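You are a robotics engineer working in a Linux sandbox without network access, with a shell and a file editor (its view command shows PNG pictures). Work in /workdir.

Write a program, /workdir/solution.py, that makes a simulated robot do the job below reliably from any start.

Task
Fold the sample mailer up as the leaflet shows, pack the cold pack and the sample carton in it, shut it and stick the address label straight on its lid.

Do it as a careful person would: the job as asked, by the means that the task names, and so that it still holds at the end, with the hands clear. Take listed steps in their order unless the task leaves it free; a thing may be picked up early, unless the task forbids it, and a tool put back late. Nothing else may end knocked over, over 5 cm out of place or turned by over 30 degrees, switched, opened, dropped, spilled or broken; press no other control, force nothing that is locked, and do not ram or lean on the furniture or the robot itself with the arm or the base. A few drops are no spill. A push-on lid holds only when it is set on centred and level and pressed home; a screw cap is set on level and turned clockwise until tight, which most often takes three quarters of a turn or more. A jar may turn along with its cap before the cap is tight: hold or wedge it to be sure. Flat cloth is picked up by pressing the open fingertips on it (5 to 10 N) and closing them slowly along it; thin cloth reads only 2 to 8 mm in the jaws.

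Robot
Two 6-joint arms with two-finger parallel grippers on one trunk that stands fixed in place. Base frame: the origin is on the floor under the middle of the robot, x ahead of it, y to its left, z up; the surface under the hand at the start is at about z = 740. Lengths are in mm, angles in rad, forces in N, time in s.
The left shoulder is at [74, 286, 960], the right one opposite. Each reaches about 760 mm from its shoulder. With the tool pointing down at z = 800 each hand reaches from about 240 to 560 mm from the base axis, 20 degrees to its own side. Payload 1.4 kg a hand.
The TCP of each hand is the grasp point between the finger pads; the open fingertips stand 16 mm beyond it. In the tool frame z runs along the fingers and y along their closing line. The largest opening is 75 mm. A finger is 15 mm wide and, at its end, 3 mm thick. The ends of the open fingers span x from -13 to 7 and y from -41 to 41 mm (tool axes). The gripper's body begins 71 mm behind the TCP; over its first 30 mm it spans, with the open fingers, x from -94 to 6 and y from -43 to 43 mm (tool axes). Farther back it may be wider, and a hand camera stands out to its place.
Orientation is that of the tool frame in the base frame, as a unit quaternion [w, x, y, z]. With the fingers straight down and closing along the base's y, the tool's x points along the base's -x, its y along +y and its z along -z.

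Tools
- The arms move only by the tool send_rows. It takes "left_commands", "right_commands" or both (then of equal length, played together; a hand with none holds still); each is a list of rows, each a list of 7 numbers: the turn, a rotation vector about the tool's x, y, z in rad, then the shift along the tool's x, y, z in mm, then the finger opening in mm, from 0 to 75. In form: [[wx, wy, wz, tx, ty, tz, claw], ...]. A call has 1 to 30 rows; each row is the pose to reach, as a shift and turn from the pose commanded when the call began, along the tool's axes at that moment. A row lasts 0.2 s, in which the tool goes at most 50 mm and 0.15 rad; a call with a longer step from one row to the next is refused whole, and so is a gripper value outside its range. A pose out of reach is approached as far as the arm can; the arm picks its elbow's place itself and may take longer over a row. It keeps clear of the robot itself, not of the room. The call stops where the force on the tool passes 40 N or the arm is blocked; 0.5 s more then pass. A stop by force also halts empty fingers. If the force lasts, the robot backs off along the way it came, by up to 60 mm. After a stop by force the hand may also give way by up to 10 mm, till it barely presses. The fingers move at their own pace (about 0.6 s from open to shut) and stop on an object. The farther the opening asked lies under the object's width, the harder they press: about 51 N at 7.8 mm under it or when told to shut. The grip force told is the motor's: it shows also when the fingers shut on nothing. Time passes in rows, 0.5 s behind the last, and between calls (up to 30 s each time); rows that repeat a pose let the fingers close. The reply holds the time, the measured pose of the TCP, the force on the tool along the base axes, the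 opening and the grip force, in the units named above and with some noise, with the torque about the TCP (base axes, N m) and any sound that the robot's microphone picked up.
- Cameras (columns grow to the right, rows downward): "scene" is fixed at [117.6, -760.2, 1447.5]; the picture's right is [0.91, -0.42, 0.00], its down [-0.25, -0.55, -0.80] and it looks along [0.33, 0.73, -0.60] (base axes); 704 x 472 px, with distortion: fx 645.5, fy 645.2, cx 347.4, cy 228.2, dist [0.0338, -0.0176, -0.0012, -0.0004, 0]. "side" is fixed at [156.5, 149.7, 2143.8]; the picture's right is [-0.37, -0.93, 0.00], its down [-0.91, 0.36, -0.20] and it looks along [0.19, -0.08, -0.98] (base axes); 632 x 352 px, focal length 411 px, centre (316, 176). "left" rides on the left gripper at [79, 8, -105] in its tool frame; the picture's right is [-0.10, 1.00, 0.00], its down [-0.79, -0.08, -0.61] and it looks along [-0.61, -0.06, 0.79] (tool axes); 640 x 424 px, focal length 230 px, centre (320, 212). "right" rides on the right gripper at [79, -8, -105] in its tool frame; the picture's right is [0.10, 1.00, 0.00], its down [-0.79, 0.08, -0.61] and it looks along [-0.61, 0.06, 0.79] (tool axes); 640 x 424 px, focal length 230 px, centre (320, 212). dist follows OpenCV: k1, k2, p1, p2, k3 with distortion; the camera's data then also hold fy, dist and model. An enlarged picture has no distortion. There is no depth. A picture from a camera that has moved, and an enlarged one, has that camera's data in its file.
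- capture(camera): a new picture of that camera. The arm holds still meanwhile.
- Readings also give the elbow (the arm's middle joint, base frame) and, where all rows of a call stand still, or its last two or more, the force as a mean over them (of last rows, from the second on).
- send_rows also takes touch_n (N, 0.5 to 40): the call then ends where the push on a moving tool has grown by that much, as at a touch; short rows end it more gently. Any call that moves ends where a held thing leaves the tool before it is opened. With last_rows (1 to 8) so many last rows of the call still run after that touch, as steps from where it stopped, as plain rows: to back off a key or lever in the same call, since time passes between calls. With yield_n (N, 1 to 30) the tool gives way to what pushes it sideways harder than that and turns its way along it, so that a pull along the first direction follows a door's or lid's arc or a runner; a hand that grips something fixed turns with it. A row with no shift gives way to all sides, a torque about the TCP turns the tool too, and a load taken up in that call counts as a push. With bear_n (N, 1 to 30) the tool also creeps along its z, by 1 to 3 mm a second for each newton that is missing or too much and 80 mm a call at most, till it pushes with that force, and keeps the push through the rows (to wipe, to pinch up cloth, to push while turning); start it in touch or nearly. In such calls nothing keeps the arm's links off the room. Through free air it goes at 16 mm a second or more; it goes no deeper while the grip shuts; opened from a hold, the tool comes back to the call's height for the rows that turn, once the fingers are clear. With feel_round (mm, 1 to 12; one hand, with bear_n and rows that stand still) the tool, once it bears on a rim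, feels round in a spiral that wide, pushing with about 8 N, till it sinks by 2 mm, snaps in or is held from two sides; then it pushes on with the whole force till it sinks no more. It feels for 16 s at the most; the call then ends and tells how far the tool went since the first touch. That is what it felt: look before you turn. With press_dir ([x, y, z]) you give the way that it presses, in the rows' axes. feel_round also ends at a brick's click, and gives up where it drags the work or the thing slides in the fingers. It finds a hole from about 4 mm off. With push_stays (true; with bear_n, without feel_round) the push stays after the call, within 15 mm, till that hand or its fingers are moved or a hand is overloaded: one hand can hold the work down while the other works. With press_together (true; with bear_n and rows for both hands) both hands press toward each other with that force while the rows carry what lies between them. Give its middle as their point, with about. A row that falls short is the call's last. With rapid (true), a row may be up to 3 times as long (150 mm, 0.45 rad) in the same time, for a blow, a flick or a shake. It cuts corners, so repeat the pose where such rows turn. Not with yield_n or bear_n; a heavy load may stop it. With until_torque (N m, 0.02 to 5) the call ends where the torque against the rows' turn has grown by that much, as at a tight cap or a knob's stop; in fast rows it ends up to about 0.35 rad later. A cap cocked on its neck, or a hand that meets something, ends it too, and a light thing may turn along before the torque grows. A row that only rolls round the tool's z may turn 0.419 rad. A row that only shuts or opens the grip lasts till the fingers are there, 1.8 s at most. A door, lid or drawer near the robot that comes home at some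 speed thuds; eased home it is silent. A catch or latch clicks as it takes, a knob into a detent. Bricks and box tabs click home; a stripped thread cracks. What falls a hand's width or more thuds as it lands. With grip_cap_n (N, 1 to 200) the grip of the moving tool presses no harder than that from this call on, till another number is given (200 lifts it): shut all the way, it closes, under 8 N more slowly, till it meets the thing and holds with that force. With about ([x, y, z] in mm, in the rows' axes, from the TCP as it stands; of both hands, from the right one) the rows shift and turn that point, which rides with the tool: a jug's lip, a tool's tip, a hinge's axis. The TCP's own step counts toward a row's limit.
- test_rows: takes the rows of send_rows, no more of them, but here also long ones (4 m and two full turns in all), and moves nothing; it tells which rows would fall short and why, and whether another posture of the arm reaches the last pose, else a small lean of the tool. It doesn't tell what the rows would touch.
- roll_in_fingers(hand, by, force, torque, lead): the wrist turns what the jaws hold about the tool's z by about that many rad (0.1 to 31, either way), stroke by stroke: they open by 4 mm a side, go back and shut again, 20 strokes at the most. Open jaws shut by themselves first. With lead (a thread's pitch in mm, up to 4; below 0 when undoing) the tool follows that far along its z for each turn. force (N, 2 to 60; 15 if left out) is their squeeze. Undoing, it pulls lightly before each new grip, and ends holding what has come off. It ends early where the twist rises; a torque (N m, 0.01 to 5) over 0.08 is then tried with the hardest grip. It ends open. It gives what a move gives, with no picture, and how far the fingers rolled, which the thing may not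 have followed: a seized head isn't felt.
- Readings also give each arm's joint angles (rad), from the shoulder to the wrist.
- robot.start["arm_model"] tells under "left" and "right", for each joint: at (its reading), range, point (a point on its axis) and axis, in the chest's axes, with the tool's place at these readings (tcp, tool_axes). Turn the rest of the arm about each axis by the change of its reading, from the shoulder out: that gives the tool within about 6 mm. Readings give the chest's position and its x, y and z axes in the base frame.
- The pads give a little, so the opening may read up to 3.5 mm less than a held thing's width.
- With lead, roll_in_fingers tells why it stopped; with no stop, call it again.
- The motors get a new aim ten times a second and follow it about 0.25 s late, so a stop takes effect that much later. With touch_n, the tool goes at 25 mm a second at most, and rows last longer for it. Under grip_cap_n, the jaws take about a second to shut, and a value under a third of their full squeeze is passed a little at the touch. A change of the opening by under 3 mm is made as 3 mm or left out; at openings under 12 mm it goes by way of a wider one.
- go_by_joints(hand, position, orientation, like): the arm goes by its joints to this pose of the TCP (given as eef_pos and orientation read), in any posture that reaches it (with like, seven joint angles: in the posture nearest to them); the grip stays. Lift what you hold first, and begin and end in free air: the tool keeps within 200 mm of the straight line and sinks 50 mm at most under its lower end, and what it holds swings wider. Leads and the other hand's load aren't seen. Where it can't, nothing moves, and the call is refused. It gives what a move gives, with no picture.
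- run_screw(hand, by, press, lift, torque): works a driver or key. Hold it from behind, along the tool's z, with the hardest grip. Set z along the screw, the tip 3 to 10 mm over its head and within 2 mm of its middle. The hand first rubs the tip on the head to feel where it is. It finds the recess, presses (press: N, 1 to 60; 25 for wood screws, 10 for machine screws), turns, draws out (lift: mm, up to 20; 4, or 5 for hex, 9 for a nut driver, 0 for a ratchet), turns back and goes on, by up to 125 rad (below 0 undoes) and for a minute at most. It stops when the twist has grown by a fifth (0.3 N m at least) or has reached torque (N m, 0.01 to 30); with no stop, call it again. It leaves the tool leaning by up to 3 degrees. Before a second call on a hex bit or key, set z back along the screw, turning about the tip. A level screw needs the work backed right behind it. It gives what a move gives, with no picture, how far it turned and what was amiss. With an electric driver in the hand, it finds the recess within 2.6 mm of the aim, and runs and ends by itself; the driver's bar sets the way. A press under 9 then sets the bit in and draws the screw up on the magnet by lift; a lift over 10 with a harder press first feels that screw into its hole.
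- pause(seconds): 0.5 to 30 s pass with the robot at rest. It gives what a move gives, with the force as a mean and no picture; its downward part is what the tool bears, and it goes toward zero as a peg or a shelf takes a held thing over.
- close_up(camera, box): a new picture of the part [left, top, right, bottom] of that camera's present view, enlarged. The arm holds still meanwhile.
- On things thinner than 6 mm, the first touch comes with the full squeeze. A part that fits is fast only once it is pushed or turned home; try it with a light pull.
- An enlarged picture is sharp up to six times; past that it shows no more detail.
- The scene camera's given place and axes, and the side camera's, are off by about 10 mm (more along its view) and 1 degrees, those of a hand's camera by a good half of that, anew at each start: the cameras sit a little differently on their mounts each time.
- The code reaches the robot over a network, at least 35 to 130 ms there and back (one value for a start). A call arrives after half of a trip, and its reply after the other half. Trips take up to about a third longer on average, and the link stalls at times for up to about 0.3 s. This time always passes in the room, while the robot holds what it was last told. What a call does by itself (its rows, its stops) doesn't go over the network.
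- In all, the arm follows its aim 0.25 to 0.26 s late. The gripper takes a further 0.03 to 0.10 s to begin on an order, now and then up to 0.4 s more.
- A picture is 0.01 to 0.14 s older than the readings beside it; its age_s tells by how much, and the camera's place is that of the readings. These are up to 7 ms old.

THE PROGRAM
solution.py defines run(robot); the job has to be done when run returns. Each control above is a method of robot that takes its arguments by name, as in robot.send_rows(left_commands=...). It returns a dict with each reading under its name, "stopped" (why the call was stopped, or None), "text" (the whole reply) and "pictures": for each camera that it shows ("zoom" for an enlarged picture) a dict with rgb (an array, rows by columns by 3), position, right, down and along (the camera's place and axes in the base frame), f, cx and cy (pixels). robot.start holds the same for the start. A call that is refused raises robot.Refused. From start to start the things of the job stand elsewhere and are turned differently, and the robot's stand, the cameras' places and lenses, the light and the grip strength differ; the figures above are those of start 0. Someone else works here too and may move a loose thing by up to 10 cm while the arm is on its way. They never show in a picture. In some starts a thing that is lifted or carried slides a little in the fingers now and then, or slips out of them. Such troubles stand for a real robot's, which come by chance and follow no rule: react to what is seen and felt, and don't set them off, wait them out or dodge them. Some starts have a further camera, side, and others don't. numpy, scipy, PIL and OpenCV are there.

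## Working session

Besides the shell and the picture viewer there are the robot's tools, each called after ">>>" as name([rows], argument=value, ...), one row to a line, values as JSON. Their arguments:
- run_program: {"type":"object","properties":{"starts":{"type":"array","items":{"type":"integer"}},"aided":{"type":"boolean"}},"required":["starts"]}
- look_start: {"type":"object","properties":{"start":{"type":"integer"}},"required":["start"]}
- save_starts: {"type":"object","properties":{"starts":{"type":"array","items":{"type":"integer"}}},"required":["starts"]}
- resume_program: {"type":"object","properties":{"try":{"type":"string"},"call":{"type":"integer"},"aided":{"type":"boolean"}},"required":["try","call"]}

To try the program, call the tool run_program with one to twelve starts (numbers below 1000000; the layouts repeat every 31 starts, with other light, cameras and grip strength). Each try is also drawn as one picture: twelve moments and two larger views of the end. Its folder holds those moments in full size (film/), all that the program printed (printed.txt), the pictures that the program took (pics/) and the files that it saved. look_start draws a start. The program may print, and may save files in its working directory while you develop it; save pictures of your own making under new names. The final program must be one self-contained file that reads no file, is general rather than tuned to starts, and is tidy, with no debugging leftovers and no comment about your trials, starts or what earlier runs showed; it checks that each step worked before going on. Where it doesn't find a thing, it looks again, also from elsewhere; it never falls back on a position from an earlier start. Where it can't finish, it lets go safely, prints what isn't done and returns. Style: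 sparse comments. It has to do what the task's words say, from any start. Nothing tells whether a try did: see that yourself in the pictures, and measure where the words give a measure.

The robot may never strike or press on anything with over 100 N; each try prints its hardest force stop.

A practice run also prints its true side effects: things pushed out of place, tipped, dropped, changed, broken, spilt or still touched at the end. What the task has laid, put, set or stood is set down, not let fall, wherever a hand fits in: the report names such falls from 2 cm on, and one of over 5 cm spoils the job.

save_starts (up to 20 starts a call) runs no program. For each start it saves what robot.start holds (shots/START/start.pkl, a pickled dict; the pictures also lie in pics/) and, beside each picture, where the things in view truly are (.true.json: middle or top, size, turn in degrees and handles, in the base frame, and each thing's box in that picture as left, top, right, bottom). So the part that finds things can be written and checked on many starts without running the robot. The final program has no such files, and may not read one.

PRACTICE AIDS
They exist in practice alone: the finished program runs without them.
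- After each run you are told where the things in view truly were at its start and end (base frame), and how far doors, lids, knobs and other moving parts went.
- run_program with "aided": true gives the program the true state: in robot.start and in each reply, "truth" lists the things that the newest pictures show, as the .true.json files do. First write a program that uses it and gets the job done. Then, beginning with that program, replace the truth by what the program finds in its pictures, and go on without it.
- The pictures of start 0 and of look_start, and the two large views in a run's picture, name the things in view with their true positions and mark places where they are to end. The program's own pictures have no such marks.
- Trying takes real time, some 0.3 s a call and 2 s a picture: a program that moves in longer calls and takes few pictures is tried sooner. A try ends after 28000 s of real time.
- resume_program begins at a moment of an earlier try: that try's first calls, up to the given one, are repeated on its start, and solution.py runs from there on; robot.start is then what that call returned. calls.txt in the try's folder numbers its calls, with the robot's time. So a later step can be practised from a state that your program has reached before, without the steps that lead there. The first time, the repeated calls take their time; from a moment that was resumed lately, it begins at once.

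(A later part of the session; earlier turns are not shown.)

```bash
cd /workdir && cat dev/t_lab.py && cat dev/harness.py && cat dev/build.py
```

```text
import sys;sys.path.insert(0,'/workdir/dev')
from rooms import *
S6=dict(enumerate([(380,70,-80),(380,70,-80),(388,120,-77),(380,90,-80),(388,100,-77),(365,40,-87),(395,90,-77),(372,160,-77),(380,100,-80),(380,140,-80),(380,70,-80),(365,40,-87),(380,130,-87),(410,130,-87),(380,80,-80),(380,130,-80),(380,130,-80),(380,70,-80),(358,30,-90),(380,110,-80),(380,110,-80),(395,140,-74),(380,80,-80),(380,110,-80),(380,100,-80),(380,110,-80),(425,80,-80),(380,110,-80),(380,110,-80),(380,70,-80),(380,110,-80)]))
def one(s):
    b=bench(s);b.angles=dict.fromkeys(CREASES,90.);b.M=flat(*S6[s])
    for g in GOODS: del b.room.blocks[g]
    b.approach=b.do=b.look=lambda *a,**k:None
    t0=time.time();w=takings(b);n=0
    while n<3 and turn_mailer(b,w): n+=1
    p=plan_label(b,b.M,w);tk=[x[0] for x in w if x[1:]==p[1]][0]
    return ' '.join(map(str,(s,n,b.M[:2,3].round(),round(yaw_of(b.M)),'%.2f take %.2f best %.2f'%(p[0],tk,w[0][0]),p[1:],'%.1fs'%(time.time()-t0))))
if __name__=='__main__':
    from multiprocessing import Pool
    for o in Pool(2).imap(one,list(map(int,sys.argv[1:])) or range(31)): print(o,flush=True)

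# ---- development harness
from scipy.optimize import least_squares
import pickle,base64,zlib,time,sys,io,traceback
np.set_printoptions(precision=1,suppress=True,linewidth=200)
T0=time.time();_print=print;LOGF=open('log.txt','w');NOTES=[]
def print(*a): _print(*a,file=LOGF,flush=True)
def flag(*a): print('!!',*a);NOTES.append('[%d] '%ROBOT.n+' '.join(map(str,a)))
class Counted:
    def __init__(s,robot,n=0): s._r=robot;s.n=n;s.start=robot.start;s.Refused=robot.Refused;s.truth={};s.last={};s.pics=0
    def shot(s,tag):
        s.n+=1;r=s._r.capture(camera='scene');cv2.imwrite(f'{tag}{s.n:03d}.jpg',r['pictures']['scene']['rgb'][:,:,::-1],[1,92])
    def __getattr__(s,k):
        def f(**a):
            s.n+=1;r=getattr(s._r,k)(**a)
            if k in('capture','close_up'):
                s.pics+=1;s.last={t['name'].replace('sample mailer ',''):t for t in r.get('truth') or []};s.truth.update(s.last);RECENT.update(s.last)
            elif k!='pause': RECENT.clear()
            if r.get('stopped'):
                flag('stop in',stack(),str(r['stopped'])[:110]);s.shot('stop')
            x=[l for l in r['text'].split('\n') if not l.startswith(('left_','right_','chest','t:','left joints','right joints','stopped','stops so far','heard: nothing')) and 'f, cx and cy' not in l and l]
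            if x and k in('send_rows','pause','go_by_joints'):
                print('  [%d]'%s.n,stack(1),str(x)[:260],r.get('heard',''))
                if 'reach' in str(x) or 'leant' in str(x): NOTES.append('[%d] %s %s'%(s.n,stack(1),str(x).replace('out of reach, approached as far as the arm can','')[:130]))
            return r
        return f
RECENT={}
def stack(n=2):
    f=sys._getframe();L=[]
    while f:
        if f.f_code.co_name not in('stack','f','follow','do','hold','approach','let_go','carry','travel','lift_off','sweep','repeated','<genexpr>','send','logged','look','fit_mailer','g','sighting','sight_near'): L.append(f.f_code.co_name)
        f=f.f_back
    return '<'.join(L[:n])
class Pk(pickle.Pickler):
    def persistent_id(s,o):
        if isinstance(o,Counted): return 'robot'
        if isinstance(o,type) and o.__name__ in globals() and globals()[o.__name__] is o: return 'cls:'+o.__name__
def checkpoint(name,b):
    with open(f'ck_{name}.pkl','wb') as f: Pk(f).dump((ROBOT.n,name,b))
    print('CK',name,'call',ROBOT.n,'pics',ROBOT.pics,'%.0fs'%(time.time()-T0))
LONG={'front wall':'front','back wall':'back','lid':'lid','tuck flap':'tuck'}
for _h in HANDS: LONG.update({_h+' front ear':_h+' front ear',_h+' back ear':_h+' back ear',_h+' outer wall':_h+' outer',_h+' wall top':_h+' top',_h+' inner wall':_h+' inner',_h+' lid wing':_h+' wing'})
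def short(c): return {'front':'FW','back':'BW','lid':'LID','tuck':'TK'}.get(c) or ''.join(w[0].upper() for w in c.split())
def true_state(t):
    A={LONG[k]:v['now'] for k,v in t.items() if k in LONG};m=t.get('sample mailer')
    if m is None: return None,A
    P=[vec(0,0,0)];Q=[vec(*m['centre'])]
    for k,v in t.items():
        p=LONG.get(k,'')
        if p.endswith('outer'): P.append(vec(PANELS[p][1][0],0,0));Q.append(v['pivot'])
        if p in('front','back'): P.append(vec(0,PANELS[p][1][1],0));Q.append(v['pivot'])
        if p.endswith('inner') and p.replace('inner','outer') in A and p.replace('inner','top') in A: P.append(spot(p,A,PANELS[p][1][0],0));Q.append(v['pivot'])
    P,Q=np.array(P,float),np.array(Q,float)
    x=least_squares(lambda x:np.r_[(tf(flat(*x),P)-Q)[:,:2].ravel(),wrap(x[2]-m['yaw'])],[*m['centre'][:2],m['yaw']]).x
    return flat(*x),A
def fmt(T): return '(%.0f %.0f %.1f)'%(*T[:2,3],yaw_of(T))
def fmt1(T): return '(%.1f %.1f %.1f)'%(*T[:2,3],yaw_of(T))
def angs(A): return ' '.join(f'{short(c)}{A[c]:.0f}' for c in CREASES if c in A and abs(A[c])>1.5)
def wh(b,h,tag=''): print(' ',tag,h,'goal',b.goal(h)[:3,3],'is',b.tip(h)[:3,3],'F',b.axes(h).T@b.rig.reply[h+'_wrist_force'],'gap',b.rig.arms[h].gap)
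def snap(b,tag='',cam='scene',room=60):
    v=b.rig.zoom(cam,np.vstack([mailer_points(b.M,b.angles)+d for d in room*np.vstack([np.eye(3),-np.eye(3)[:2]])]))
    if v: cv2.imwrite(f's{ROBOT.n:03d}_{tag}.jpg',v.rgb[:,:,::-1],[1,92])
    M,A=true_state(RECENT);print('  snap',tag,ROBOT.n,fmt1(inv(b.M)@b.off@M) if M is not None else '',angs(A))
def logged(step,args):
    b=args[0]
    if isinstance(b,Rehearsal): return step(*args)
    name=step.__name__+''.join('_'+a.split()[0] for a in args[1:] if isinstance(a,str))
    if 'hold' not in name: print('>',name,ROBOT.n)
    try: ok=step(*args)
    except Miss as e: flag('miss',name,e);raise
    if not ok: flag('failed',name,'gaps',b.gap('left'),b.gap('right'),angs(b.angles))
    return ok
_fit=fit_mailer
def fit_mailer(views,M0,A0,loose,far=False):
    t=time.time();M,A,share=_fit(views,M0,A0,loose,far);TM,TA=true_state(RECENT);b=BENCH
    if TM is not None: TM=b.off@TM
    if 'keep' in FLAGS:
        V=[dict(v.__dict__,rgb=cv2.imencode('.png',v.rgb)[1]) for v in views];pickle.dump((V,M0,A0,loose,far,TM,TA,stack(),M,A,share),open(f'look{ROBOT.n:03d}.pkl','wb'))
    bad={c:A[c]-TA[c] for c in TA if abs(A[c]-TA[c])>(5 if c in loose or c in('front','back','lid') else 12)};D=inv(TM)@M if TM is not None else np.eye(4)
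    print('  look',ROBOT.n,stack(1),''.join(v.name[:2]+' ' for v in views)+'share %.2f'%share,'moved',fmt1(inv(M0)@M),'err',fmt1(D) if TM is not None else '?','|',angs(TA or A),'| off',' '.join(f'{short(c)}{d:+.0f}' for c,d in bad.items()),'%.1fs'%(time.time()-t))
    if bad or np.linalg.norm(D[:2,3])>3.5 or abs(yaw_of(D))>2 or share<=.52:
        if 'quiet' not in FLAGS: flag('look',stack(1),'%.2f'%share,fmt1(D),' '.join(f'{short(c)}{d:+.0f}' for c,d in bad.items()))
    if 'truth' in FLAGS: return M if TM is None else TM,{**A0,**TA},1
    return M,A,share
_calibrate=calibrate
def calibrate(b,count):
    ok=_calibrate(b,count);M=true_state(RECENT)[0]
    if ok and M is not None: b.off=b.M@inv(M)
    print('calibrated',ok,fmt(b.M),'vs true',fmt1(inv(M)@b.M) if M is not None else '');return ok
_sighting=sighting
def sighting(view,name,near=None):
    T=_sighting(view,name,near);t=ROBOT.last.get(name)
    if view.name in HANDS and stack(1)!='<listcomp>':
        o='  sight %d %s %s '%(ROBOT.n,stack(1),name)+(fmt(T) if T is not None else 'none')
        if t:
            X=BENCH.off@flat(*t['centre'][:2],t['yaw']);o+=' true %s z%.0f tilt %s'%(fmt(X),t['centre'][2],t.get('tilt'))
        print(o)
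    return T
def traced(name,after=None):
    f=globals()[name]
    def g(b,*a):
        if isinstance(b,Rehearsal): return f(b,*a)
        print('>',name,ROBOT.n,*[x for x in a if isinstance(x,(str,int))]);r=f(b,*a)
        if after: print('  ',after(b,*a))
        return r
    globals()[name]=g
traced('push_blank',lambda b:'%s true %s'%(fmt(b.M),ROBOT.last.get('sample mailer',{}).get('centre')))
traced('slide',lambda b,n,m:'%s by %s now %s'%(n,m[:2,3],fmt(b.things[n])))
for _n in('fold_flap','release_flap','peel_label','turn_mailer','seat_tabs','put_down'): traced(_n,lambda b,*a:'gaps %s %s'%(b.gap('left'),b.gap('right')))
def run(robot):
    global ROBOT,BENCH
    ROBOT=Counted(robot);k0=0
    if STATE:
        class U(pickle.Unpickler):
            def persistent_load(s,p): return ROBOT if p=='robot' else globals()[p[4:]]
        ROBOT.n,k0,b=U(io.BytesIO(zlib.decompress(base64.b64decode(STATE)))).load()
    else: b=Bench(ROBOT);b.off=np.eye(4)
    BENCH=b;end='done';b.__dict__.setdefault('fetching',False)
    if STATE and 'under' not in b.room.__dict__: note(b,LABEL,b.things[LABEL])
    for a in b.rig.arms.values(): a.__dict__.setdefault('trim',np.zeros(6))
    try:
        if 'experiment' in globals(): return experiment(b)
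        for k,(name,step) in enumerate(STEPS):
            if k0<=k<int(FLAGS.get('stop',99)):
                print('=====',k,name);step(b)
                for v in b.rig.lenses.values(): v.rgb=None
                if k==0: print('leaflet',fmt(b.room.blocks['leaflet'].place@shift(-150,0,0)),'edge',fmt(b.room.edge))
                if k==1: print('sites',*map(fmt,b.sites))
                checkpoint(k+1,b)
        if 'stop' not in FLAGS: withdraw(b)
    except Exception as e:
        end='ENDED in %d %s: %r'%(k if 'k' in locals() else -1,name if 'k' in locals() else '',e);print(traceback.format_exc())
        if not isinstance(e,Trouble): end+=traceback.format_exc()[-500:]
        else:
            snap(b,'end')
            try: withdraw(b)
            except Exception as e2: end+=' withdraw: %r'%e2
    finally:
        print(end);_print('\n'.join(NOTES[-12:]));_print(end,'calls',ROBOT.n,'pics',ROBOT.pics,'%.0fs'%(time.time()-T0))
_do=Bench.do
def do(b,hand,legs,*a,**k):
    r=_do(b,hand,legs,*a,**k)
    if not isinstance(b,Rehearsal) and any(x and x in FLAGS.get('trace','').split(',') for x in stack(3).split('<')):
        n=ROBOT.n;v=b.rig.zoom(FLAGS.get('cam','scene'),np.vstack([mailer_points(b.M,b.angles)+d for d in 20*np.vstack([np.eye(3),-np.eye(3)[:2]])]))
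        if v: cv2.imwrite(f't{n:03d}.jpg',v.rgb[:,:,::-1],[1,92])
        M,A=true_state(RECENT);arm=b.rig.arms[hand]
        print('   %d %s'%(n,hand[0]),b.goal(hand)[:3,3].round().astype(int),'lag',(b.goal(hand)-b.tip(hand))[:3,3].round().astype(int),'F',b.axes(hand).T@arm.force,'g%.0f'%arm.gap,fmt(inv(b.M)@b.off@M) if M is not None else '',angs(A))
    return r
Bench.do=do
_follow=Rig.follow
def follow(rig,hand,legs,*a,**k):
    r=_follow(rig,hand,legs,*a,**k);b=BENCH;arm=rig.arms[hand]
    if b.M is not None:
        g=b.goal(hand);t=b.tip(hand);q=arm.command;m=np.minimum(q-LOW,HIGH-q)
        print('   m%d %s %s'%(ROBOT.n,stack(1),hand[0]),g[:3,3].round().astype(int),'lag',(g-t)[:3,3].round().astype(int),'F',(b.axes(hand).T@arm.force).round().astype(int),'g%.0f'%arm.gap,'dq',(1000*(q-arm.q)).round().astype(int),'J%d:%.2f'%(m.argmin()+1,m.min()) if m.min()<.1 else '')
        if 'lab' in FLAGS and any(x in stack(4) for x in('lay_label','peel_label')) and ROBOT.n>0 and not k.get('free'):
            v=rig.zoom('scene',tf(b.M,[(-100,-80,60),(100,80,100),(100,-80,60),(-100,80,100)]));t=ROBOT.last.get(LABEL)
            if v: cv2.imwrite(f'l{ROBOT.n:03d}.jpg',v.rgb[:,:,::-1],[1,92])
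            if t: X=inv(b.M)@b.off@flat(*t['centre'][:2],t['yaw'],t['centre'][2]);print('  label',ROBOT.n,X[:3,3],'%.1f'%yaw_of(X),'tilt',t.get('tilt'))
    return r
Rig.follow=follow
_settle=Rig.settle
def settle(rig,hand,*a):
    n=ROBOT.n;arm=rig.arms[hand];e=(arm.goal-arm.true())[:3,3];_settle(rig,hand,*a);print('   m%d settle %d'%(ROBOT.n,ROBOT.n-n),e,(arm.goal-arm.true())[:3,3])
Rig.settle=settle
import sys,glob,base64,zlib
# build.py                      -> the plain program
# build.py dev [flags] [ck.pkl] [extra.py] -> with the development overlay
s=''.join(open(f).read() for f in sorted(glob.glob('/workdir/src/?_*.py')))
if len(sys.argv)>1:
    a=sys.argv[2:];ck=[x for x in a if x.endswith('.pkl')];ex=[x for x in a if x.endswith('.py')]
    s=s.replace("if step(*args):","if logged(step, args):")
    s=s.replace("agreed = misfit <","print('misfit %.2f sights'%misfit,len(self.sights));agreed = misfit <")
    s+='\nFLAGS=%r\n'%dict((x+'=1').split('=')[:2] for x in a if x not in ck+ex)
    s+='STATE=%r\n'%(base64.b64encode(zlib.compress(open(ck[0],'rb').read())).decode() if ck else None)
    s+=open('/workdir/dev/harness.py').read()+''.join(open(x).read() for x in ex)
compile(s,'solution.py','exec');open('/workdir/solution.py','w').write(s)
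```

```bash
cd /workdir && nproc && (time python dev/t_lab.py 9 20 13 1 5 16) 2>&1 | tail -20; (time python dev/t_sites.py 0 20) 2>&1 | tail
```

```text
2
9 0 [380. 140.] -80 1.40 take 0.50 best 0.53 (('left', 70, -90, 3), 90, 36) 8.8s
20 0 [380. 110.] -80 0.57 take -0.34 best -0.34 (('right', 125, -90, 27), 90, 30) 2.4s
13 0 [410. 130.] -87 1.48 take 0.53 best 0.53 (('left', 75, -90, 3), 90, 30) 6.6s
1 0 [380.  70.] -80 1.36 take 0.48 best 0.48 (('left', 55, -90, 3), 90, 36) 4.0s
5 0 [365.  40.] -87 1.32 take 0.51 best 0.53 (('left', 25, 90, 3), 0, 25) 5.6s
16 0 [380. 130.] -80 1.32 take 0.51 best 0.53 (('left', 25, 90, 3), 0, 25) 1.6s

real	0m14.988s
user	0m29.438s
sys	0m0.056s
 0 |395 -20 -90 |= |395 70 -90 |410 30 -90 |= |380 70 -80
20 |365 80 -87 B11 r20,-88,15 M5 |372 70 -90 |388 80 -90 |410 30 -90 |440 140 -86 |380 110 -80

real	0m8.042s
user	0m15.818s
sys	0m0.076s
```

```bash
cd /workdir && cat src/g_bench.py src/i_fold.py
```

```text
# ---------------------------------------------------------------- working on the mailer

# N mm a degree that the creases take while they spring.
STIFF = {"front": 5.5, "back": 5.5, "lid": 4.7, "tuck": 4.4, "ear": 1.7, "outer": 3.5, "top": 3.5, "inner": 3.5, "wing": 3.2}
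FINGER = np.array([(x, s * (3 + 0.2 * d), -d) for d in range(0, 50, 2) for s in (-1, 1) for x in (7, 0, -8 - 0.2 * d)], float)


def insisting(failure, tries=3):
    """Makes a step that tells whether it has worked be repeated until it has."""
    def wrap_step(step):
        @functools.wraps(step)
        def repeated(*args):
            for _ in range(tries):
                with contextlib.suppress(Miss):
                    if step(*args):
                        return
            raise Trouble(failure)
        return repeated
    return wrap_step


def other(hand):
    return HANDS[hand == "left"]


def hinged(y, angle):
    return about((0, y, 0), rx(angle))


def against(panel, angles, x, y, *attitude):
    """The pose in which the shut fingers touch the panel's outer face at this place."""
    T = tool(spot(panel, angles, x, y, 0), *attitude)
    F = frame(panel, angles)
    points, outline = tf(inv(F) @ T, FINGER), PANELS[panel][3].astype(np.float32)
    depth = max([z for x, y, z in points if cv2.pointPolygonTest(outline, (x, y), False) >= 0], default=0)
    return shift(*(-depth * F[:3, 2])) @ T


class Bench:
    """Moves given in the mailer's frame for the left hand; the right hand makes their mirror image."""

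    def __init__(self, robot):
        self.rig, self.room = Rig(robot), Room()
        self.M, self.angles = None, dict.fromkeys(CREASES, 0.0)
        self.survey, self.things = Survey(self.rig), {}
        self.stages, self.sites, self.swept, self.stage = None, None, None, 0
        self.watching, self.pull, self.fetching = set(), 2.0, False

    def moment(self, crease, angle):
        """What it takes to bend a crease this far from where it rests."""
        return STIFF[crease.split()[-1]] * max(0, min(angle - self.angles[crease], 0.443 * angle + 5))

    def bent(self, crease, angle):
        """Notes the set that a crease keeps after being bent this far."""
        self.angles[crease] = max(self.angles[crease], 0.557 * (angle - 9))

    def axes(self, hand):
        return self.M[:3, :3] * (SIDE[hand], 1, 1)

    def place(self, hand, T):
        return self.M @ for_hand(hand, T)

    def tip(self, hand):
        return for_hand(hand, inv(self.M) @ self.rig.tip(hand))

    def goal(self, hand):
        return for_hand(hand, inv(self.M) @ self.rig.arms[hand].goal)

    def gap(self, hand):
        return self.rig.arms[hand].gap

    def pinches(self, hand):
        """Whether the shut fingers have card between them."""
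        return self.rig.arms[hand].claw == 0 and 1 < self.gap(hand) < 12

    def do(self, hand, legs, free=False, braced=False, **options):
        """Follows legs; when braced, the other hand pushes back as it holds the mailer."""
        legs = [(None if T is None else self.place(hand, T), step, self.axes(hand) @ force, claw, hold)
                for T, step, force, claw, hold in legs]
        return self.rig.follow(hand, legs, free, other(hand) if braced else None, **options)

    def solids(self, hand, but=None):
        """All that this hand has to keep clear of."""
        return [TABLETOP] + self.room.solids(but) + mailer_solids(self.M, self.angles) + self.rig.arms[other(hand)].solids()

    def carry(self, hand, T, load=None, claw=None):
        """Takes the hand through free air to a pose given in the base frame; tells whether it has got there."""
        arm, idle, self.watching = self.rig.arms[hand], self.watching - {hand}, set()
        for watcher in idle:
            self.travel(watcher, park(watcher))
        if arm.astray:
            with contextlib.suppress(self.rig.robot.Refused):
                self.rig.jump(hand, arm.goal)
        arm.trim, gap = np.zeros(6), round(max(arm.gap, claw or 0))
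        way = plan_way(hand, arm.goal, T, self.solids(hand), gap, load)
        done = self.rig.follow(hand, [to(P, 0, claw=claw) for P in way] + [to()], free=True)
        if abs(arm.command - arm.q).max() > 0.07:
            arm.goal, arm.astray, done = arm.true(), True, False
        return done

    def travel(self, hand, T, claw=None):
        there = max(apart(T, self.rig.arms[hand].goal)) < 0.01 and claw in (None, self.rig.arms[hand].claw)
        if not (there or self.carry(hand, T, claw=claw) or self.carry(hand, T, claw=claw)):
            raise Trouble(f"the {hand} hand was stopped on its way")

    def held(self):
        return any(arm.force.any() or self.pinches(hand) for hand, arm in self.rig.arms.items())

    def lies_still(self):
        """Whether the cameras, as they now stand, show the mailer where it was."""
        M, _, share = fit_mailer(self.pictures(35), self.M, self.angles, ())
        distance, turn = apart(M, self.M)
        return share > 0.52 and distance < 5 and turn < 0.045

    def approach(self, hand, claw, start, *legs):
        """Travels to a pose in the mailer's frame, makes sure that the mailer is still there, and goes on in free air."""
        for last in (False, True):
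            if not self.held():
                fetch(self, 35)
            self.travel(hand, self.place(hand, start), claw)
            if last or self.held() or self.lies_still():
                break
            self.look([hand])
        if not self.do(hand, legs, free=True) or apart(self.tip(hand), self.goal(hand))[0] > 12:
            self.do(hand, [to(leg[0], 12) for leg in legs[-2::-1] if leg[0] is not None] + [to(start, 15)])
            self.look([hand])
            raise Miss(f"something is in the {hand} hand's way")

    def eased(self, hand):
        """Legs that take the push off."""
        return [to(force=self.axes(hand).T @ self.rig.arms[hand].force * 0.4), to()]

    def hold(self, hand, T, force):
        """Sets the shut fingers down at T and bears on it; where they slip off, they come down farther in."""
        self.lift_off(hand)
        for _ in range(3):
            with contextlib.suppress(Miss):
                self.approach(hand, 0, raised(T, 45), to(raised(T, 12), 20, hold=1))
                self.rig.settle(hand, 2)
                borne = self.do(hand, [to(T, 4), to(force=-force / 2 * UP), to(force=-force * UP, hold=1)])
                sunk = T[2, 3] - self.tip(hand)[2, 3]
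                if borne and sunk < 18:
                    return sunk
                self.do(hand, [to(self.tip(hand)), to(raised(self.tip(hand), sunk + 30), 12)])
                T = shift(2.5, 0, 0) @ T
        raise Trouble("the mailer could not be held down")

    def lift_off(self, hand, height=30):
        if self.rig.arms[hand].force.any():
            self.do(hand, self.eased(hand) + [to(raised(self.goal(hand), height), 12)])

    def let_go(self, hand, claw=30, distance=75):
        self.do(hand, self.eased(hand) + [to(claw=claw, hold=3), to(backed(self.goal(hand), distance), 12)], grip_cap_n=200)

    def sweep(self, hand, stages, step=5):
        """Follows stages of (pose, panel axes, push in those axes), adding what the push falls short."""
        extra = np.zeros(3)
        for stage in stages:
            self.do(hand, [to(T, step, R @ (push + extra)) for T, R, push in stage], braced=True)
            _, R, push = stage[-1]
            short = R.T @ self.axes(hand).T @ self.rig.shortfall(hand)
            extra = np.clip(extra + 0.8 * short, (-2, -2, -0.6 * push[2]), (2, 2, 2 + 0.6 * push[2]))

    def next_stage(self):
        self.stage += 1

    def off_site(self, within):
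        distance, turn = apart(self.M, self.sites[self.stage])
        return max(distance, 180 * turn) > within

    def shove(self, hand, press=12):
        """Takes the mailer to its site with the hand that grips it; tells whether the hand still has it."""
        site = self.sites[self.stage]
        for _ in range(2):
            if self.off_site(9) and self.pinches(hand):
                self.travel(other(hand), park(other(hand)))
                grip = pose(self.goal(hand)[:3, :3], self.tip(hand)[:3, 3])
                there = for_hand(hand, inv(self.M) @ site @ for_hand(hand, grip))
                self.do(hand, self.eased(hand) + [to(raised(grip, 5), 3), to(raised(there, 5), 7, hold=1)])
                self.M = site if self.pinches(hand) else between(self.M, site, 0.5)
                if self.pinches(hand):
                    self.rig.settle(hand, 2)
                    self.do(hand, [to(grip, 3, hold=1), to(force=-press * UP, hold=1)])
                    self.look([other(hand)])
        return self.pinches(hand)

    def move_on(self, hand, take, press=12):
        """Brings the mailer to the site of the next stage. Where it slips from the hand, it is taken anew."""
        self.next_stage()
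        for _ in range(3):
            if self.shove(hand, press):
                return self.do(hand, [to(force=-press * UP, hold=1)])
            self.let_go(hand, 38)
            self.look(HANDS, "front")
            take(self, hand)
        raise Trouble("the mailer slips from the fingers")

    def lookout(self, hand, headings=(15, 30, 0, 45)):
        """Takes the hand to where its camera sees the mailer from the side and above."""
        options = [(0.1, park(hand))]
        for k, heading in enumerate(headings):
            for back, height in ((105, 215), (140, 200), (70, 250), (200, 190)):
                T = self.place(hand, shift(0, 20, 0) @ pose(rz(heading)) @ tool((-back, 0, height), 0, 22))
                options.append((ease(hand, [T], self.solids(hand), hull(60)) - k / 30 - abs(back - 105) / 700, T))
        T, watching, self.watching = best(options)[1], self.watching, set()
        if apart(T, self.rig.arms[hand].goal)[0] > 30:
            self.carry(hand, T, claw=60)
        self.watching = watching | {hand}

    def pictures(self, room, loose=()):
        shapes = [mailer_points(self.M, angles) for angles in (self.angles, {**self.angles, **{c: 0 for c in loose if c == "lid"}})]
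        points = np.vstack([np.vstack(shapes) + d for d in room * np.vstack([np.eye(3), -np.eye(3)[:2]])])
        return [view for view in (self.rig.zoom(name, points) for name in (*HANDS, *self.rig.mounts)) if view]

    def look(self, hands, *loose):
        """Finds the mailer's place and angles anew; the hands named are free to go and look.

        With no hand free, unclear pictures leave all as it was expected.
        """
        for far, headings in ((False, (15, 30, 0, 45)), (True, (15, 30, 0, 45)), (True, (60, 75, 45))):
            for hand in hands:
                self.lookout(hand, headings)
            M, angles, share = fit_mailer(self.pictures(130 if far else 35, loose), self.M, self.angles, loose, far)
            if share > 0.52:
                self.M, self.angles = M, angles
            if share > 0.52 or not hands:
                return
        raise Trouble("the mailer does not lie as expected")


class StandIn:
    """A rig that moves nothing, on which all goes well, and which notes the poses asked of it."""

    def __init__(self):
        self.arms, self.poses, self.heard = {hand: Arm(hand) for hand in HANDS}, [], ""
        for hand, arm in self.arms.items():
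            arm.goal = park(hand)

    def follow(self, hand, legs, *_, **__):
        arm = self.arms[hand]
        for T, _, force, claw, _ in legs:
            arm.goal, arm.claw = arm.goal if T is None else T, arm.claw if claw is None else claw
            arm.force, arm.gap, self.heard = force, max(arm.claw, CARD), "click"
            if not any(h == hand and max(apart(P, arm.goal) * vec(1, 100)) < 14 for h, P, _ in self.poses):
                self.poses.append((hand, arm.goal, round(arm.claw)))
        return True

    def tip(self, hand):
        return self.arms[hand].goal

    def shortfall(self, hand):
        return np.zeros(3)

    def settle(self, *_):
        pass

    def wait(self, _):
        pass


class Rehearsal(Bench):
    """Goes through the folding without the robot, to learn the poses of each stage and the room that it takes."""

    def __init__(self, steps):
        self.rig, self.M, self.angles, self.stage = StandIn(), np.eye(4), dict.fromkeys(CREASES, 0.0), 0
        self.stages, self.fetching = [(self.rig.poses, mailer_points(self.M, self.angles))], False
        for step in steps:
            step(self)

    def next_stage(self):
        self.rig.poses = [(hand, arm.goal, round(arm.claw)) for hand, arm in self.rig.arms.items() if arm.force.any()]
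        self.stages.append((self.rig.poses, mailer_points(self.M, self.angles)))

    def off_site(self, _):
        return False

    def shove(self, *_):
        return True

    def lies_still(self):
        return True

    def travel(self, hand, T, claw=None):
        self.rig.follow(hand, [to(T, claw=claw)])

    def lookout(self, *_):
        pass

    def look(self, *_):
        pass


# ---------------------------------------------------------------- folding

LIFTED = "left back ear"
BLANK_HOLD = tool((-40, 80, CARD), 42, 31)
FLOOR_HOLD = tool((-58, -25, CARD), 20, 40, -30)


def ear_grip(front=0.0, back=0.0):
    """The left hand's grip on the back ear, with the creases before it at these angles."""
    angles = {LIFTED: np.interp(front, (20, 60), (32, 21)), "back": back}
    return hinged(-59, front) @ frame(LIFTED, angles) @ tool((-99, 92, CARD / 2), -5, 90, 90)


def lift_ear(b):
    """Walks the ear up by its edge, so that a finger fits under it."""
    def edge(angle, out, up=0):
        return raised(tool(spot(LIFTED, {LIFTED: angle}, -140.4 - out, 84, 0), 0, 8, 90), up)

    def inward(angle):
        return 6 * frame(LIFTED, {LIFTED: angle})[:3, 0]

    down = -2.5 * UP
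    b.approach("left", 0, edge(0, 16, 50), to(edge(0, 16, 15), 20), to(edge(0, 16, -1), 5), to(force=down))
    b.do("left", [to(edge(0, 2, -1), 4, down + (2.5, 0, 0)), to(force=down + (4.5, 0, 0)), to(force=inward(0) + down / 2, hold=1),
                  to(force=inward(0)), *[to(edge(k, 2), 3, inward(k)) for k in (9, 18, 27, 36, 45)],
                  to(edge(45, 8), 8), to(edge(45, 22), 10), to(edge(22, 28, 20), 20)], braced=True)
    b.bent(LIFTED, 24)


@insisting("the back ear could not be gripped", 4)
def take_ear(b, hand="left"):
    if b.angles[LIFTED] < 12:
        if not b.held():
            b.hold("right", BLANK_HOLD, 18)
        lift_ear(b)
        b.look([hand], LIFTED)
    grip = ear_grip()
    wide = shift(*12 * grip[:3, 1] * np.sign(grip[2, 1])) @ grip
    b.approach("left", 34, shift(-62, 0, 25) @ wide, to(shift(-58, 0, 0) @ wide, 10), to(wide, 8))
    b.do("left", [to(grip, 4, claw=0, hold=3)])
    if b.pinches("left"):
        b.angles[LIFTED] = 32
        b.lift_off("right")
        return True
    b.let_go("left", 34, 60)
    b.look(["left"], LIFTED)
    return False


@insisting("the front wall does not stay up")
def crease_front(b):
    """Holds the front wall down and swings the rest of the blank up about its crease."""
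    def lifted(k):
        return ear_grip(front=k), rx(k), (b.moment("front", k) + 40 * np.cos(np.radians(k))) / 151 * UP

    if not b.pinches("left"):
        b.let_go("left", 34, 60)
        take_ear(b)
    b.hold("right", tool((-20, -88, CARD), 30, 32, -30), 12)
    b.sweep("left", [[lifted(k) for k in ks] for ks in ((10, 20, 30), (40, 50, 60), (70, 78))], 12)
    b.bent("front", 78)
    b.do("left", [to(ear_grip(front=k), 15) for k in (68, 58, 48, 38)])
    held = b.goal("right")
    b.do("right", b.eased("right") + [to(hinged(-59, -15) @ backed(held, 20), 8), to(raised(backed(held, 60), 30), 20)])
    b.do("left", [to(ear_grip(front=k), 12) for k in (28, 18, 8, 0)])
    b.look(["right"], "front")
    return b.angles["front"] > 22


@insisting("the back wall does not lift")
def lever_back(b):
    """Levers the back wall up by its ear, so that a finger fits under it."""
    def levered(k):
        return ear_grip(back=k), rx(k), 0.8 * b.moment("back", k) / 34 * UP

    if not b.pinches("left"):
        take_ear(b)
    b.hold("right", FLOOR_HOLD, 18)
    b.sweep("left", [[levered(15), levered(30)], [levered(44)]], 3)
    b.bent("back", 44)
    rest = ear_grip(back=b.angles["back"])
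    b.do("left", [to(rest, 4), to(claw=24, hold=2), to(backed(rest, 50), 10)], braced=True)
    b.angles[LIFTED] = 17
    b.look(["left"], "back", LIFTED)
    return b.angles["back"] > 10


def back_push(b, angle, drag=None):
    """The stage of a sweep that has the back wall at this angle."""
    y, slope = np.interp(angle, (55, 114), (122, 118)), np.interp(angle, (35, 48, 90, 114, 158), (24, 19, 19, 25, 37))
    drag = np.interp(angle, (45, 80, 124, 140, 158), (0, 0.3, 0.35, 0.3, 0.15)) if drag is None else drag
    force = (b.moment("back", angle) + 35 * np.cos(np.radians(angle)) + 56 * max(0, angle - 135)) / (y - 59)
    return against("back" if y < 122 else "lid", {"back": angle}, -66, y, 5, 90 - slope, 90), rx(angle), force * vec(0, -drag, 1)


def behind_back(b, angle):
    return shift(0, 15, 0) @ back_push(b, angle - 4)[0]


def aside(T, distance, height=0):
    """The pushing finger drawn out to the side, with the hand swung round toward the front."""
    return shift(-distance, 0, height) @ about(T[:3, 3], rz(distance / 5)) @ T


def release_back(b, angle):
    """Lets the back wall spring back from this angle."""
    b.bent("back", angle + 2)
    clear = behind_back(b, b.angles["back"] - 6)
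    easing = [back_push(b, k, 0.2) for k in np.arange(angle - 13, b.angles["back"], -14)]
    b.do("left", [to(T, 10, R @ push) for T, R, push in easing]
         + [to(clear, 8), to(aside(clear, 110), 20), to(aside(clear, 130, 60), 30)], braced=True)
    b.lift_off("right", 70)
    b.look(HANDS, "back", "lid", "left back ear", "right back ear")


@insisting("the back wall does not come up")
def raise_back(b):
    """Slips a finger under the back wall and bends that over until the lid nears the holding hand."""
    def under(x, z):
        return tool((x, 122, z), 5, 63, 90)

    if not b.rig.arms["right"].force.any():
        b.hold("right", FLOOR_HOLD, 18)
    mouth = under(-115, 4)
    b.approach("left", 0, aside(mouth, 60, 26), to(aside(mouth, 35), 10), to(mouth, 8))
    b.do("left", [to(under(-85, 4), 6, (1, 0, 0.3)), to(under(-64, 7), 5, (1.5, 0, 1))])
    b.sweep("left", [[back_push(b, k) for k in ks] for ks in ((35,), (45, 55), (68, 80), (92, 104), (114,), (114,))])
    release_back(b, 114)
    return b.angles["back"] > 42


@insisting("the back wall does not stay up")
def crease_back(b):
    """Bends the back wall on and keeps it there until it takes a set, with the mailer held beside the lid's way."""
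    fetch(b, 18)
    rest = min(75, b.angles["back"])
    start = behind_back(b, rest)
    b.hold("right", tool((-184, 0, CARD), 45, 18, 45), 25)
    b.approach("left", 0, aside(start, 110), to(start, 12))
    b.sweep("left", [[back_push(b, k) for k in ks] for ks in ((rest + 5, (rest + 90) / 2, 85), (100, 112), (124, 134), (142, 147), (151,), (151,))])
    b.rig.wait(30)
    b.bent("back", 168)
    release_back(b, 151)
    return b.angles["back"] > 78


def front_grip(angle, slant=0.0):
    """The grip on the front wall at this angle, or the hand astride it while it leans out farther by the slant."""
    height = min(33, 62 * np.cos(np.radians(slant)) - 20)
    out = 62 * np.sin(np.radians(slant)) + height * np.tan(np.radians(slant))
    return hinged(-59, 90 - angle) @ tool((-42, -59 - out / 2, height), 0, 36)


@insisting("the front wall could not be gripped")
def take_front(b, hand):
    """Grips the front wall, stands it upright and holds the mailer down by it."""
    angle = max(84, b.angles["front"])
    slant = min(60, angle - b.angles["front"])
    around = front_grip(angle, slant)
    b.approach(hand, 38 + slant / 4, backed(around, 70), to(backed(around, 35), 15), to(around, 8))
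    righting = [to(front_grip(angle, k), 4, claw=5 + k / 2, hold=1) for k in np.arange(slant, 15, -11)]
    if b.do(hand, righting + [to(front_grip(angle), 4, -4 * UP, claw=0, hold=4)]) and b.pinches(hand):
        b.do(hand, [to(front_grip(90.5), 4, -6 * UP, hold=2)])
        b.angles["front"] = 90
        return True
    b.let_go(hand, 38)
    b.look([hand], "front")
    return False


def pull_to_site(b):
    def room_for(hand):
        return min(ease(hand, [M @ for_hand(hand, front_grip(86))], b.room.solids() + mailer_solids(M, b.angles), hull(38, 72))
                   for M in (b.M, b.sites[b.stage]))

    front, hand = b.angles["front"], best((room_for(hand) + 0.1 * SIDE[hand], hand) for hand in HANDS)[1]
    take_front(b, hand)
    b.shove(hand, 6)
    b.do(hand, [to(front_grip(max(80, front)), 4, -3 * UP)])
    b.let_go(hand, 38)
    b.angles["front"] = front
    b.look(HANDS, "front")


def fetch(b, within):
    """Brings an open mailer that no hand holds to its site, if it lies farther off than this."""
    if not b.fetching and b.angles["lid"] < 45 and b.off_site(within):
        b.fetching = True
        try:
            push_to_site(b) if b.angles["front"] < 15 else pull_to_site(b)
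        finally:
            b.fetching = False


def raise_walls(b):
    b.hold("right", BLANK_HOLD, 18)
    b.look(["left"])
    lift_ear(b)
    take_ear(b)
    b.move_on("left", take_ear, 0)
    crease_front(b)
    lever_back(b)
    raise_back(b)
    b.next_stage()
    crease_back(b)
    take_front(b, "left")
    b.look(["right"], "front")


@insisting("an ear does not stay in")
def fold_ear(b, hand, wall):
    """Presses an ear flat against its wall, twice, so that it springs back to a right angle."""
    ear, model = f"{hand} {wall} ear", f"left {wall} ear"
    end = 172 if wall == "back" else 166

    def pushed(k, share=1.0):
        angles = {**b.angles, model: k}
        if wall == "back":
            y, attitude = np.interp(k, (90, 140), (72, 66)), (np.interp(k, (0, 90, 165), (0, 30, 45)), 55, 75)
        else:
            y, attitude = -76, (np.interp(k, (0, 90, 165), (-10, 15, 6)), 45, 85)
        return against(model, angles, -127, y, *attitude), frame(model, angles)[:3, :3], share * b.moment(ear, k) / 42 * vec(0.2, 0, 1)

    start = pushed(min(0, b.angles[ear]) - 22)[0]
    b.approach(hand, 0, raised(backed(start, 60), 30), to(backed(start, 40), 20), to(start, 10))
    strokes = (0, 20, 40), (60, 80, 100), (120, 140), (155, end), (end, 145, 130, 145, 160, end), (end,)
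    b.sweep(hand, [[pushed(k) for k in ks] for ks in strokes], 8)
    back = [pushed(*stage) for stage in ((145, 0.4), (120, 0.2), (95, 0), (70, 0))]
    b.do(hand, [to(T, 12, R @ push) for T, R, push in back] + [to(raised(backed(back[-1][0], 50), 30), 20)], braced=True)
    b.bent(ear, end - 4)
    if wall == "back":
        b.angles["back"] = min(b.angles["back"], 70)
    b.look([hand], ear)
    return b.angles[ear] > 78


def stand_back(b, hand):
    """Draws the back wall upright again by its ear, which turns in a light grip."""
    def grip(angle):
        return tool(spot(LIFTED, {"back": angle, LIFTED: 90}, -122, 76), 0, 0, 90, 40)

    start = grip(b.angles["back"])
    b.approach(hand, 32, backed(start, 95), to(backed(start, 45), 15), to(start, 7, hold=1))
    b.do(hand, [to(claw=0, hold=8)], grip_cap_n=8)
    if b.pinches(hand):
        b.do(hand, [to(grip(k), 3, rx(k) @ vec(0, -0.9, 0.4) * force, hold=hold)
                    for k, force, hold in ((77, 3.7, 0), (84, 5, 0), (91, 6, 2), (93, 9, 15)) if k > b.angles["back"]], braced=True)
        b.angles["back"] = 86
    b.let_go(hand, 32, 95)
    b.look([hand], f"{hand} back ear")


def fold_ears(b):
    """Each hand folds the ears on its side while the other one holds the front wall."""
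    for hand in ("right", "left"):
        b.move_on(other(hand), take_front)
        for wall in ("back", "front"):
            fold_ear(b, hand, wall)
        if hand == "right":
            take_front(b, "right")
            b.let_go("left", 38)
            b.look(["left"])


def wall_grip(z, gap=9.4, tilt=0):
    """The hand astride a side wall, its outer finger on the outer face."""
    return tool((gap / 2 - 89.8, -12, z), 0, tilt, 90, 19)


@insisting("a side wall could not be gripped")
def take_wall(b, hand):
    b.approach(hand, 30, backed(wall_grip(18), 80), to(wall_grip(18), 8))
    if b.do(hand, [to(claw=0, hold=4), to(force=-10 * UP, hold=1)]) and b.pinches(hand):
        return True
    b.let_go(hand)
    b.look([hand])
    return False


def seat_tabs(b, hand):
    """Draws the inner wall down in a light grip until its tabs click into the floor."""
    for grip, push in ((7, 14), (7, 14), (10, 19), (12, 22)):
        b.do(hand, [to(claw=0, hold=7)], grip_cap_n=grip)
        b.do(hand, [to(wall_grip(12), 2, -0.85 * push * UP, hold=1), to(wall_grip(6), 2, -push * UP, hold=2)])
        if "click" in b.rig.heard:
            break
        b.do(hand, [to(force=-3 * UP), to(claw=17, hold=3), to(wall_grip(22), 4, hold=1)], grip_cap_n=200)
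        b.do(hand, [to(claw=0, hold=5)])
    b.do(hand, [to(force=-10 * UP, claw=0, hold=4)], grip_cap_n=200)
    return "click" in b.rig.heard


def press_top(b, hand):
    b.hold(hand, tool((-82.5, -2, 67), 0, 0, 0, 12), 25)
    b.lift_off(hand)


def get_under(b, hand):
    """Slips the shut fingers under a flat side wall, while the other hand tips the mailer."""
    holder, under = other(hand), tool((-195, -12, 6), 0, 46, 90, 19)
    held = b.goal(holder)
    b.travel(hand, b.place(hand, shift(-40, 0, 45) @ under), 0)
    b.do(holder, [to(force=-4 * UP), to(about((-88, 0, 0), ry(-8)) @ held, 5, hold=1)])
    b.do(hand, [to(shift(-38, 0, 0) @ under, 12), to(under, 8)], free=True)
    b.do(holder, [to(held, 5), to(force=-12 * UP, hold=1)])
    b.angles[hand + " outer"] = 6
    b.look([], hand + " outer")


def right_again(b, hand):
    """Stands up a side wall that has sprung half open, with one finger outside it and the other over the inner wall."""
    def astride(angle, gap, tilt, out=0):
        T = tool(spot("left outer", {"left outer": angle}, -126, -12, -out), 0, tilt, 90, 19)
        return shift(*gap / 2 * T[:3, 1] * np.sign(T[0, 1])) @ T

    start = astride(b.angles[hand + " outer"], 75, 52, 12)
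    b.approach(hand, 75, backed(start, 70), to(start, 10))
    b.do(hand, [to(astride(k, gap, tilt), 5, (k / 25, 0, 0), gap) for k, gap, tilt in ((65, 75, 50), (88, 68, 46), (90, 56, 42), (90, 44, 36))],
         braced=True)


@insisting("a side wall does not lock")
def roll_side(b, hand):
    """Raises the outer wall, rolls the inner one in over the ears and keeps hold of both."""
    outer, top, inner = (f"{hand} {part}" for part in ("outer", "top", "inner"))

    def pushed(up, over, tilt, gap=0, s=25, pull=0.0):
        angles = {"left outer": up, "left top": over / 2, "left inner": over / 2}
        place = ("left inner", angles, -158.1 - s, -12)
        T = against(*place, 0, tilt, 90, 19) if up + over < 190 else tool(spot(*place, 0), 0, tilt, 90, 19)
        force = max(b.moment(top, over / 2) / (s + 3), b.moment(outer, up) / (s + 3 + 63 * np.cos(np.radians(over))) if over < 30 else 0)
        return shift(*-gap / 2 * T[:3, 1] * np.sign(T[0, 1])) @ T, frame("left inner", angles)[:3, :3], force * vec(-pull, 0, 1)

    if b.angles[outer] < 25:
        for _ in range(4):
            if b.angles["back"] < (81.5 if hand == "left" else 76):
                with contextlib.suppress(Miss):
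                    stand_back(b, hand)
        get_under(b, hand)
        b.sweep(hand, [[pushed(20, 3, 46, s=40), pushed(35, 6, 45, s=40), pushed(50, 14, 45, s=30)], [pushed(65, 24, 44), pushed(80, 40, 40)]], 8)
        T, R, push = pushed(80, 40, 40, 44)
        b.do(hand, [to(between(b.goal(hand), T, i / 4), 8, R @ push, claw=11 * i) for i in (1, 2, 3, 4)])
        b.sweep(hand, [[pushed(88, 62, 34, 44, pull=0.2), pushed(90, 90, 26, 44, pull=0.3)]], 7)
    else:
        right_again(b, hand)
    b.sweep(hand, [[pushed(90, 110, 20, 44, 28, 0.2), pushed(90, 128, 14, 44, 32)]], 7)
    b.do(hand, [to(wall_grip(28, 44, 6), 4, -3 * UP), to(wall_grip(18, 44), 4, -2 * UP, hold=1)])
    b.rig.heard = ""
    for _ in range(3):
        if b.do(hand, [to(wall_grip(18, gap), 3, claw=gap) for gap in (36, 28, 20) if gap < b.gap(hand)] + [to(wall_grip(18), 3, claw=0, hold=4)]):
            break
    b.angles.update(dict.fromkeys((outer, top, inner, f"{hand} front ear", f"{hand} back ear"), 90))
    if not seat_tabs(b, hand):
        b.let_go(hand, 44, 100)
        b.look([hand], outer, inner, "back")
        if b.angles[outer] < 80:
            b.angles.update({top: 30, inner: 30})
            b.look([hand], outer, top, inner)
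            return False
        press_top(b, hand)
        take_wall(b, hand)
    b.angles.update(dict.fromkeys((outer, inner, "front", "back"), 90))
    return True


def roll_sides(b):
    roll_side(b, "left")
    b.let_go("right", 38)
    b.look(["right"], "right front ear", "right back ear")
    b.move_on("left", take_wall)
    roll_side(b, "right")
    b.let_go("right")
    b.move_on("left", take_wall)
    b.let_go("left")
    b.look(HANDS, "lid")
    for hand in HANDS:
        press_top(b, hand)
        b.lookout(hand)
    walls = "front", "back", "left outer", "right outer"
    b.look(HANDS, "lid", *walls)
    if min(b.angles[wall] for wall in walls) < 80:
        raise Trouble("the walls have sprung open")
    b.angles.update(dict.fromkeys(walls, 90))
    b.look([], "lid")
```

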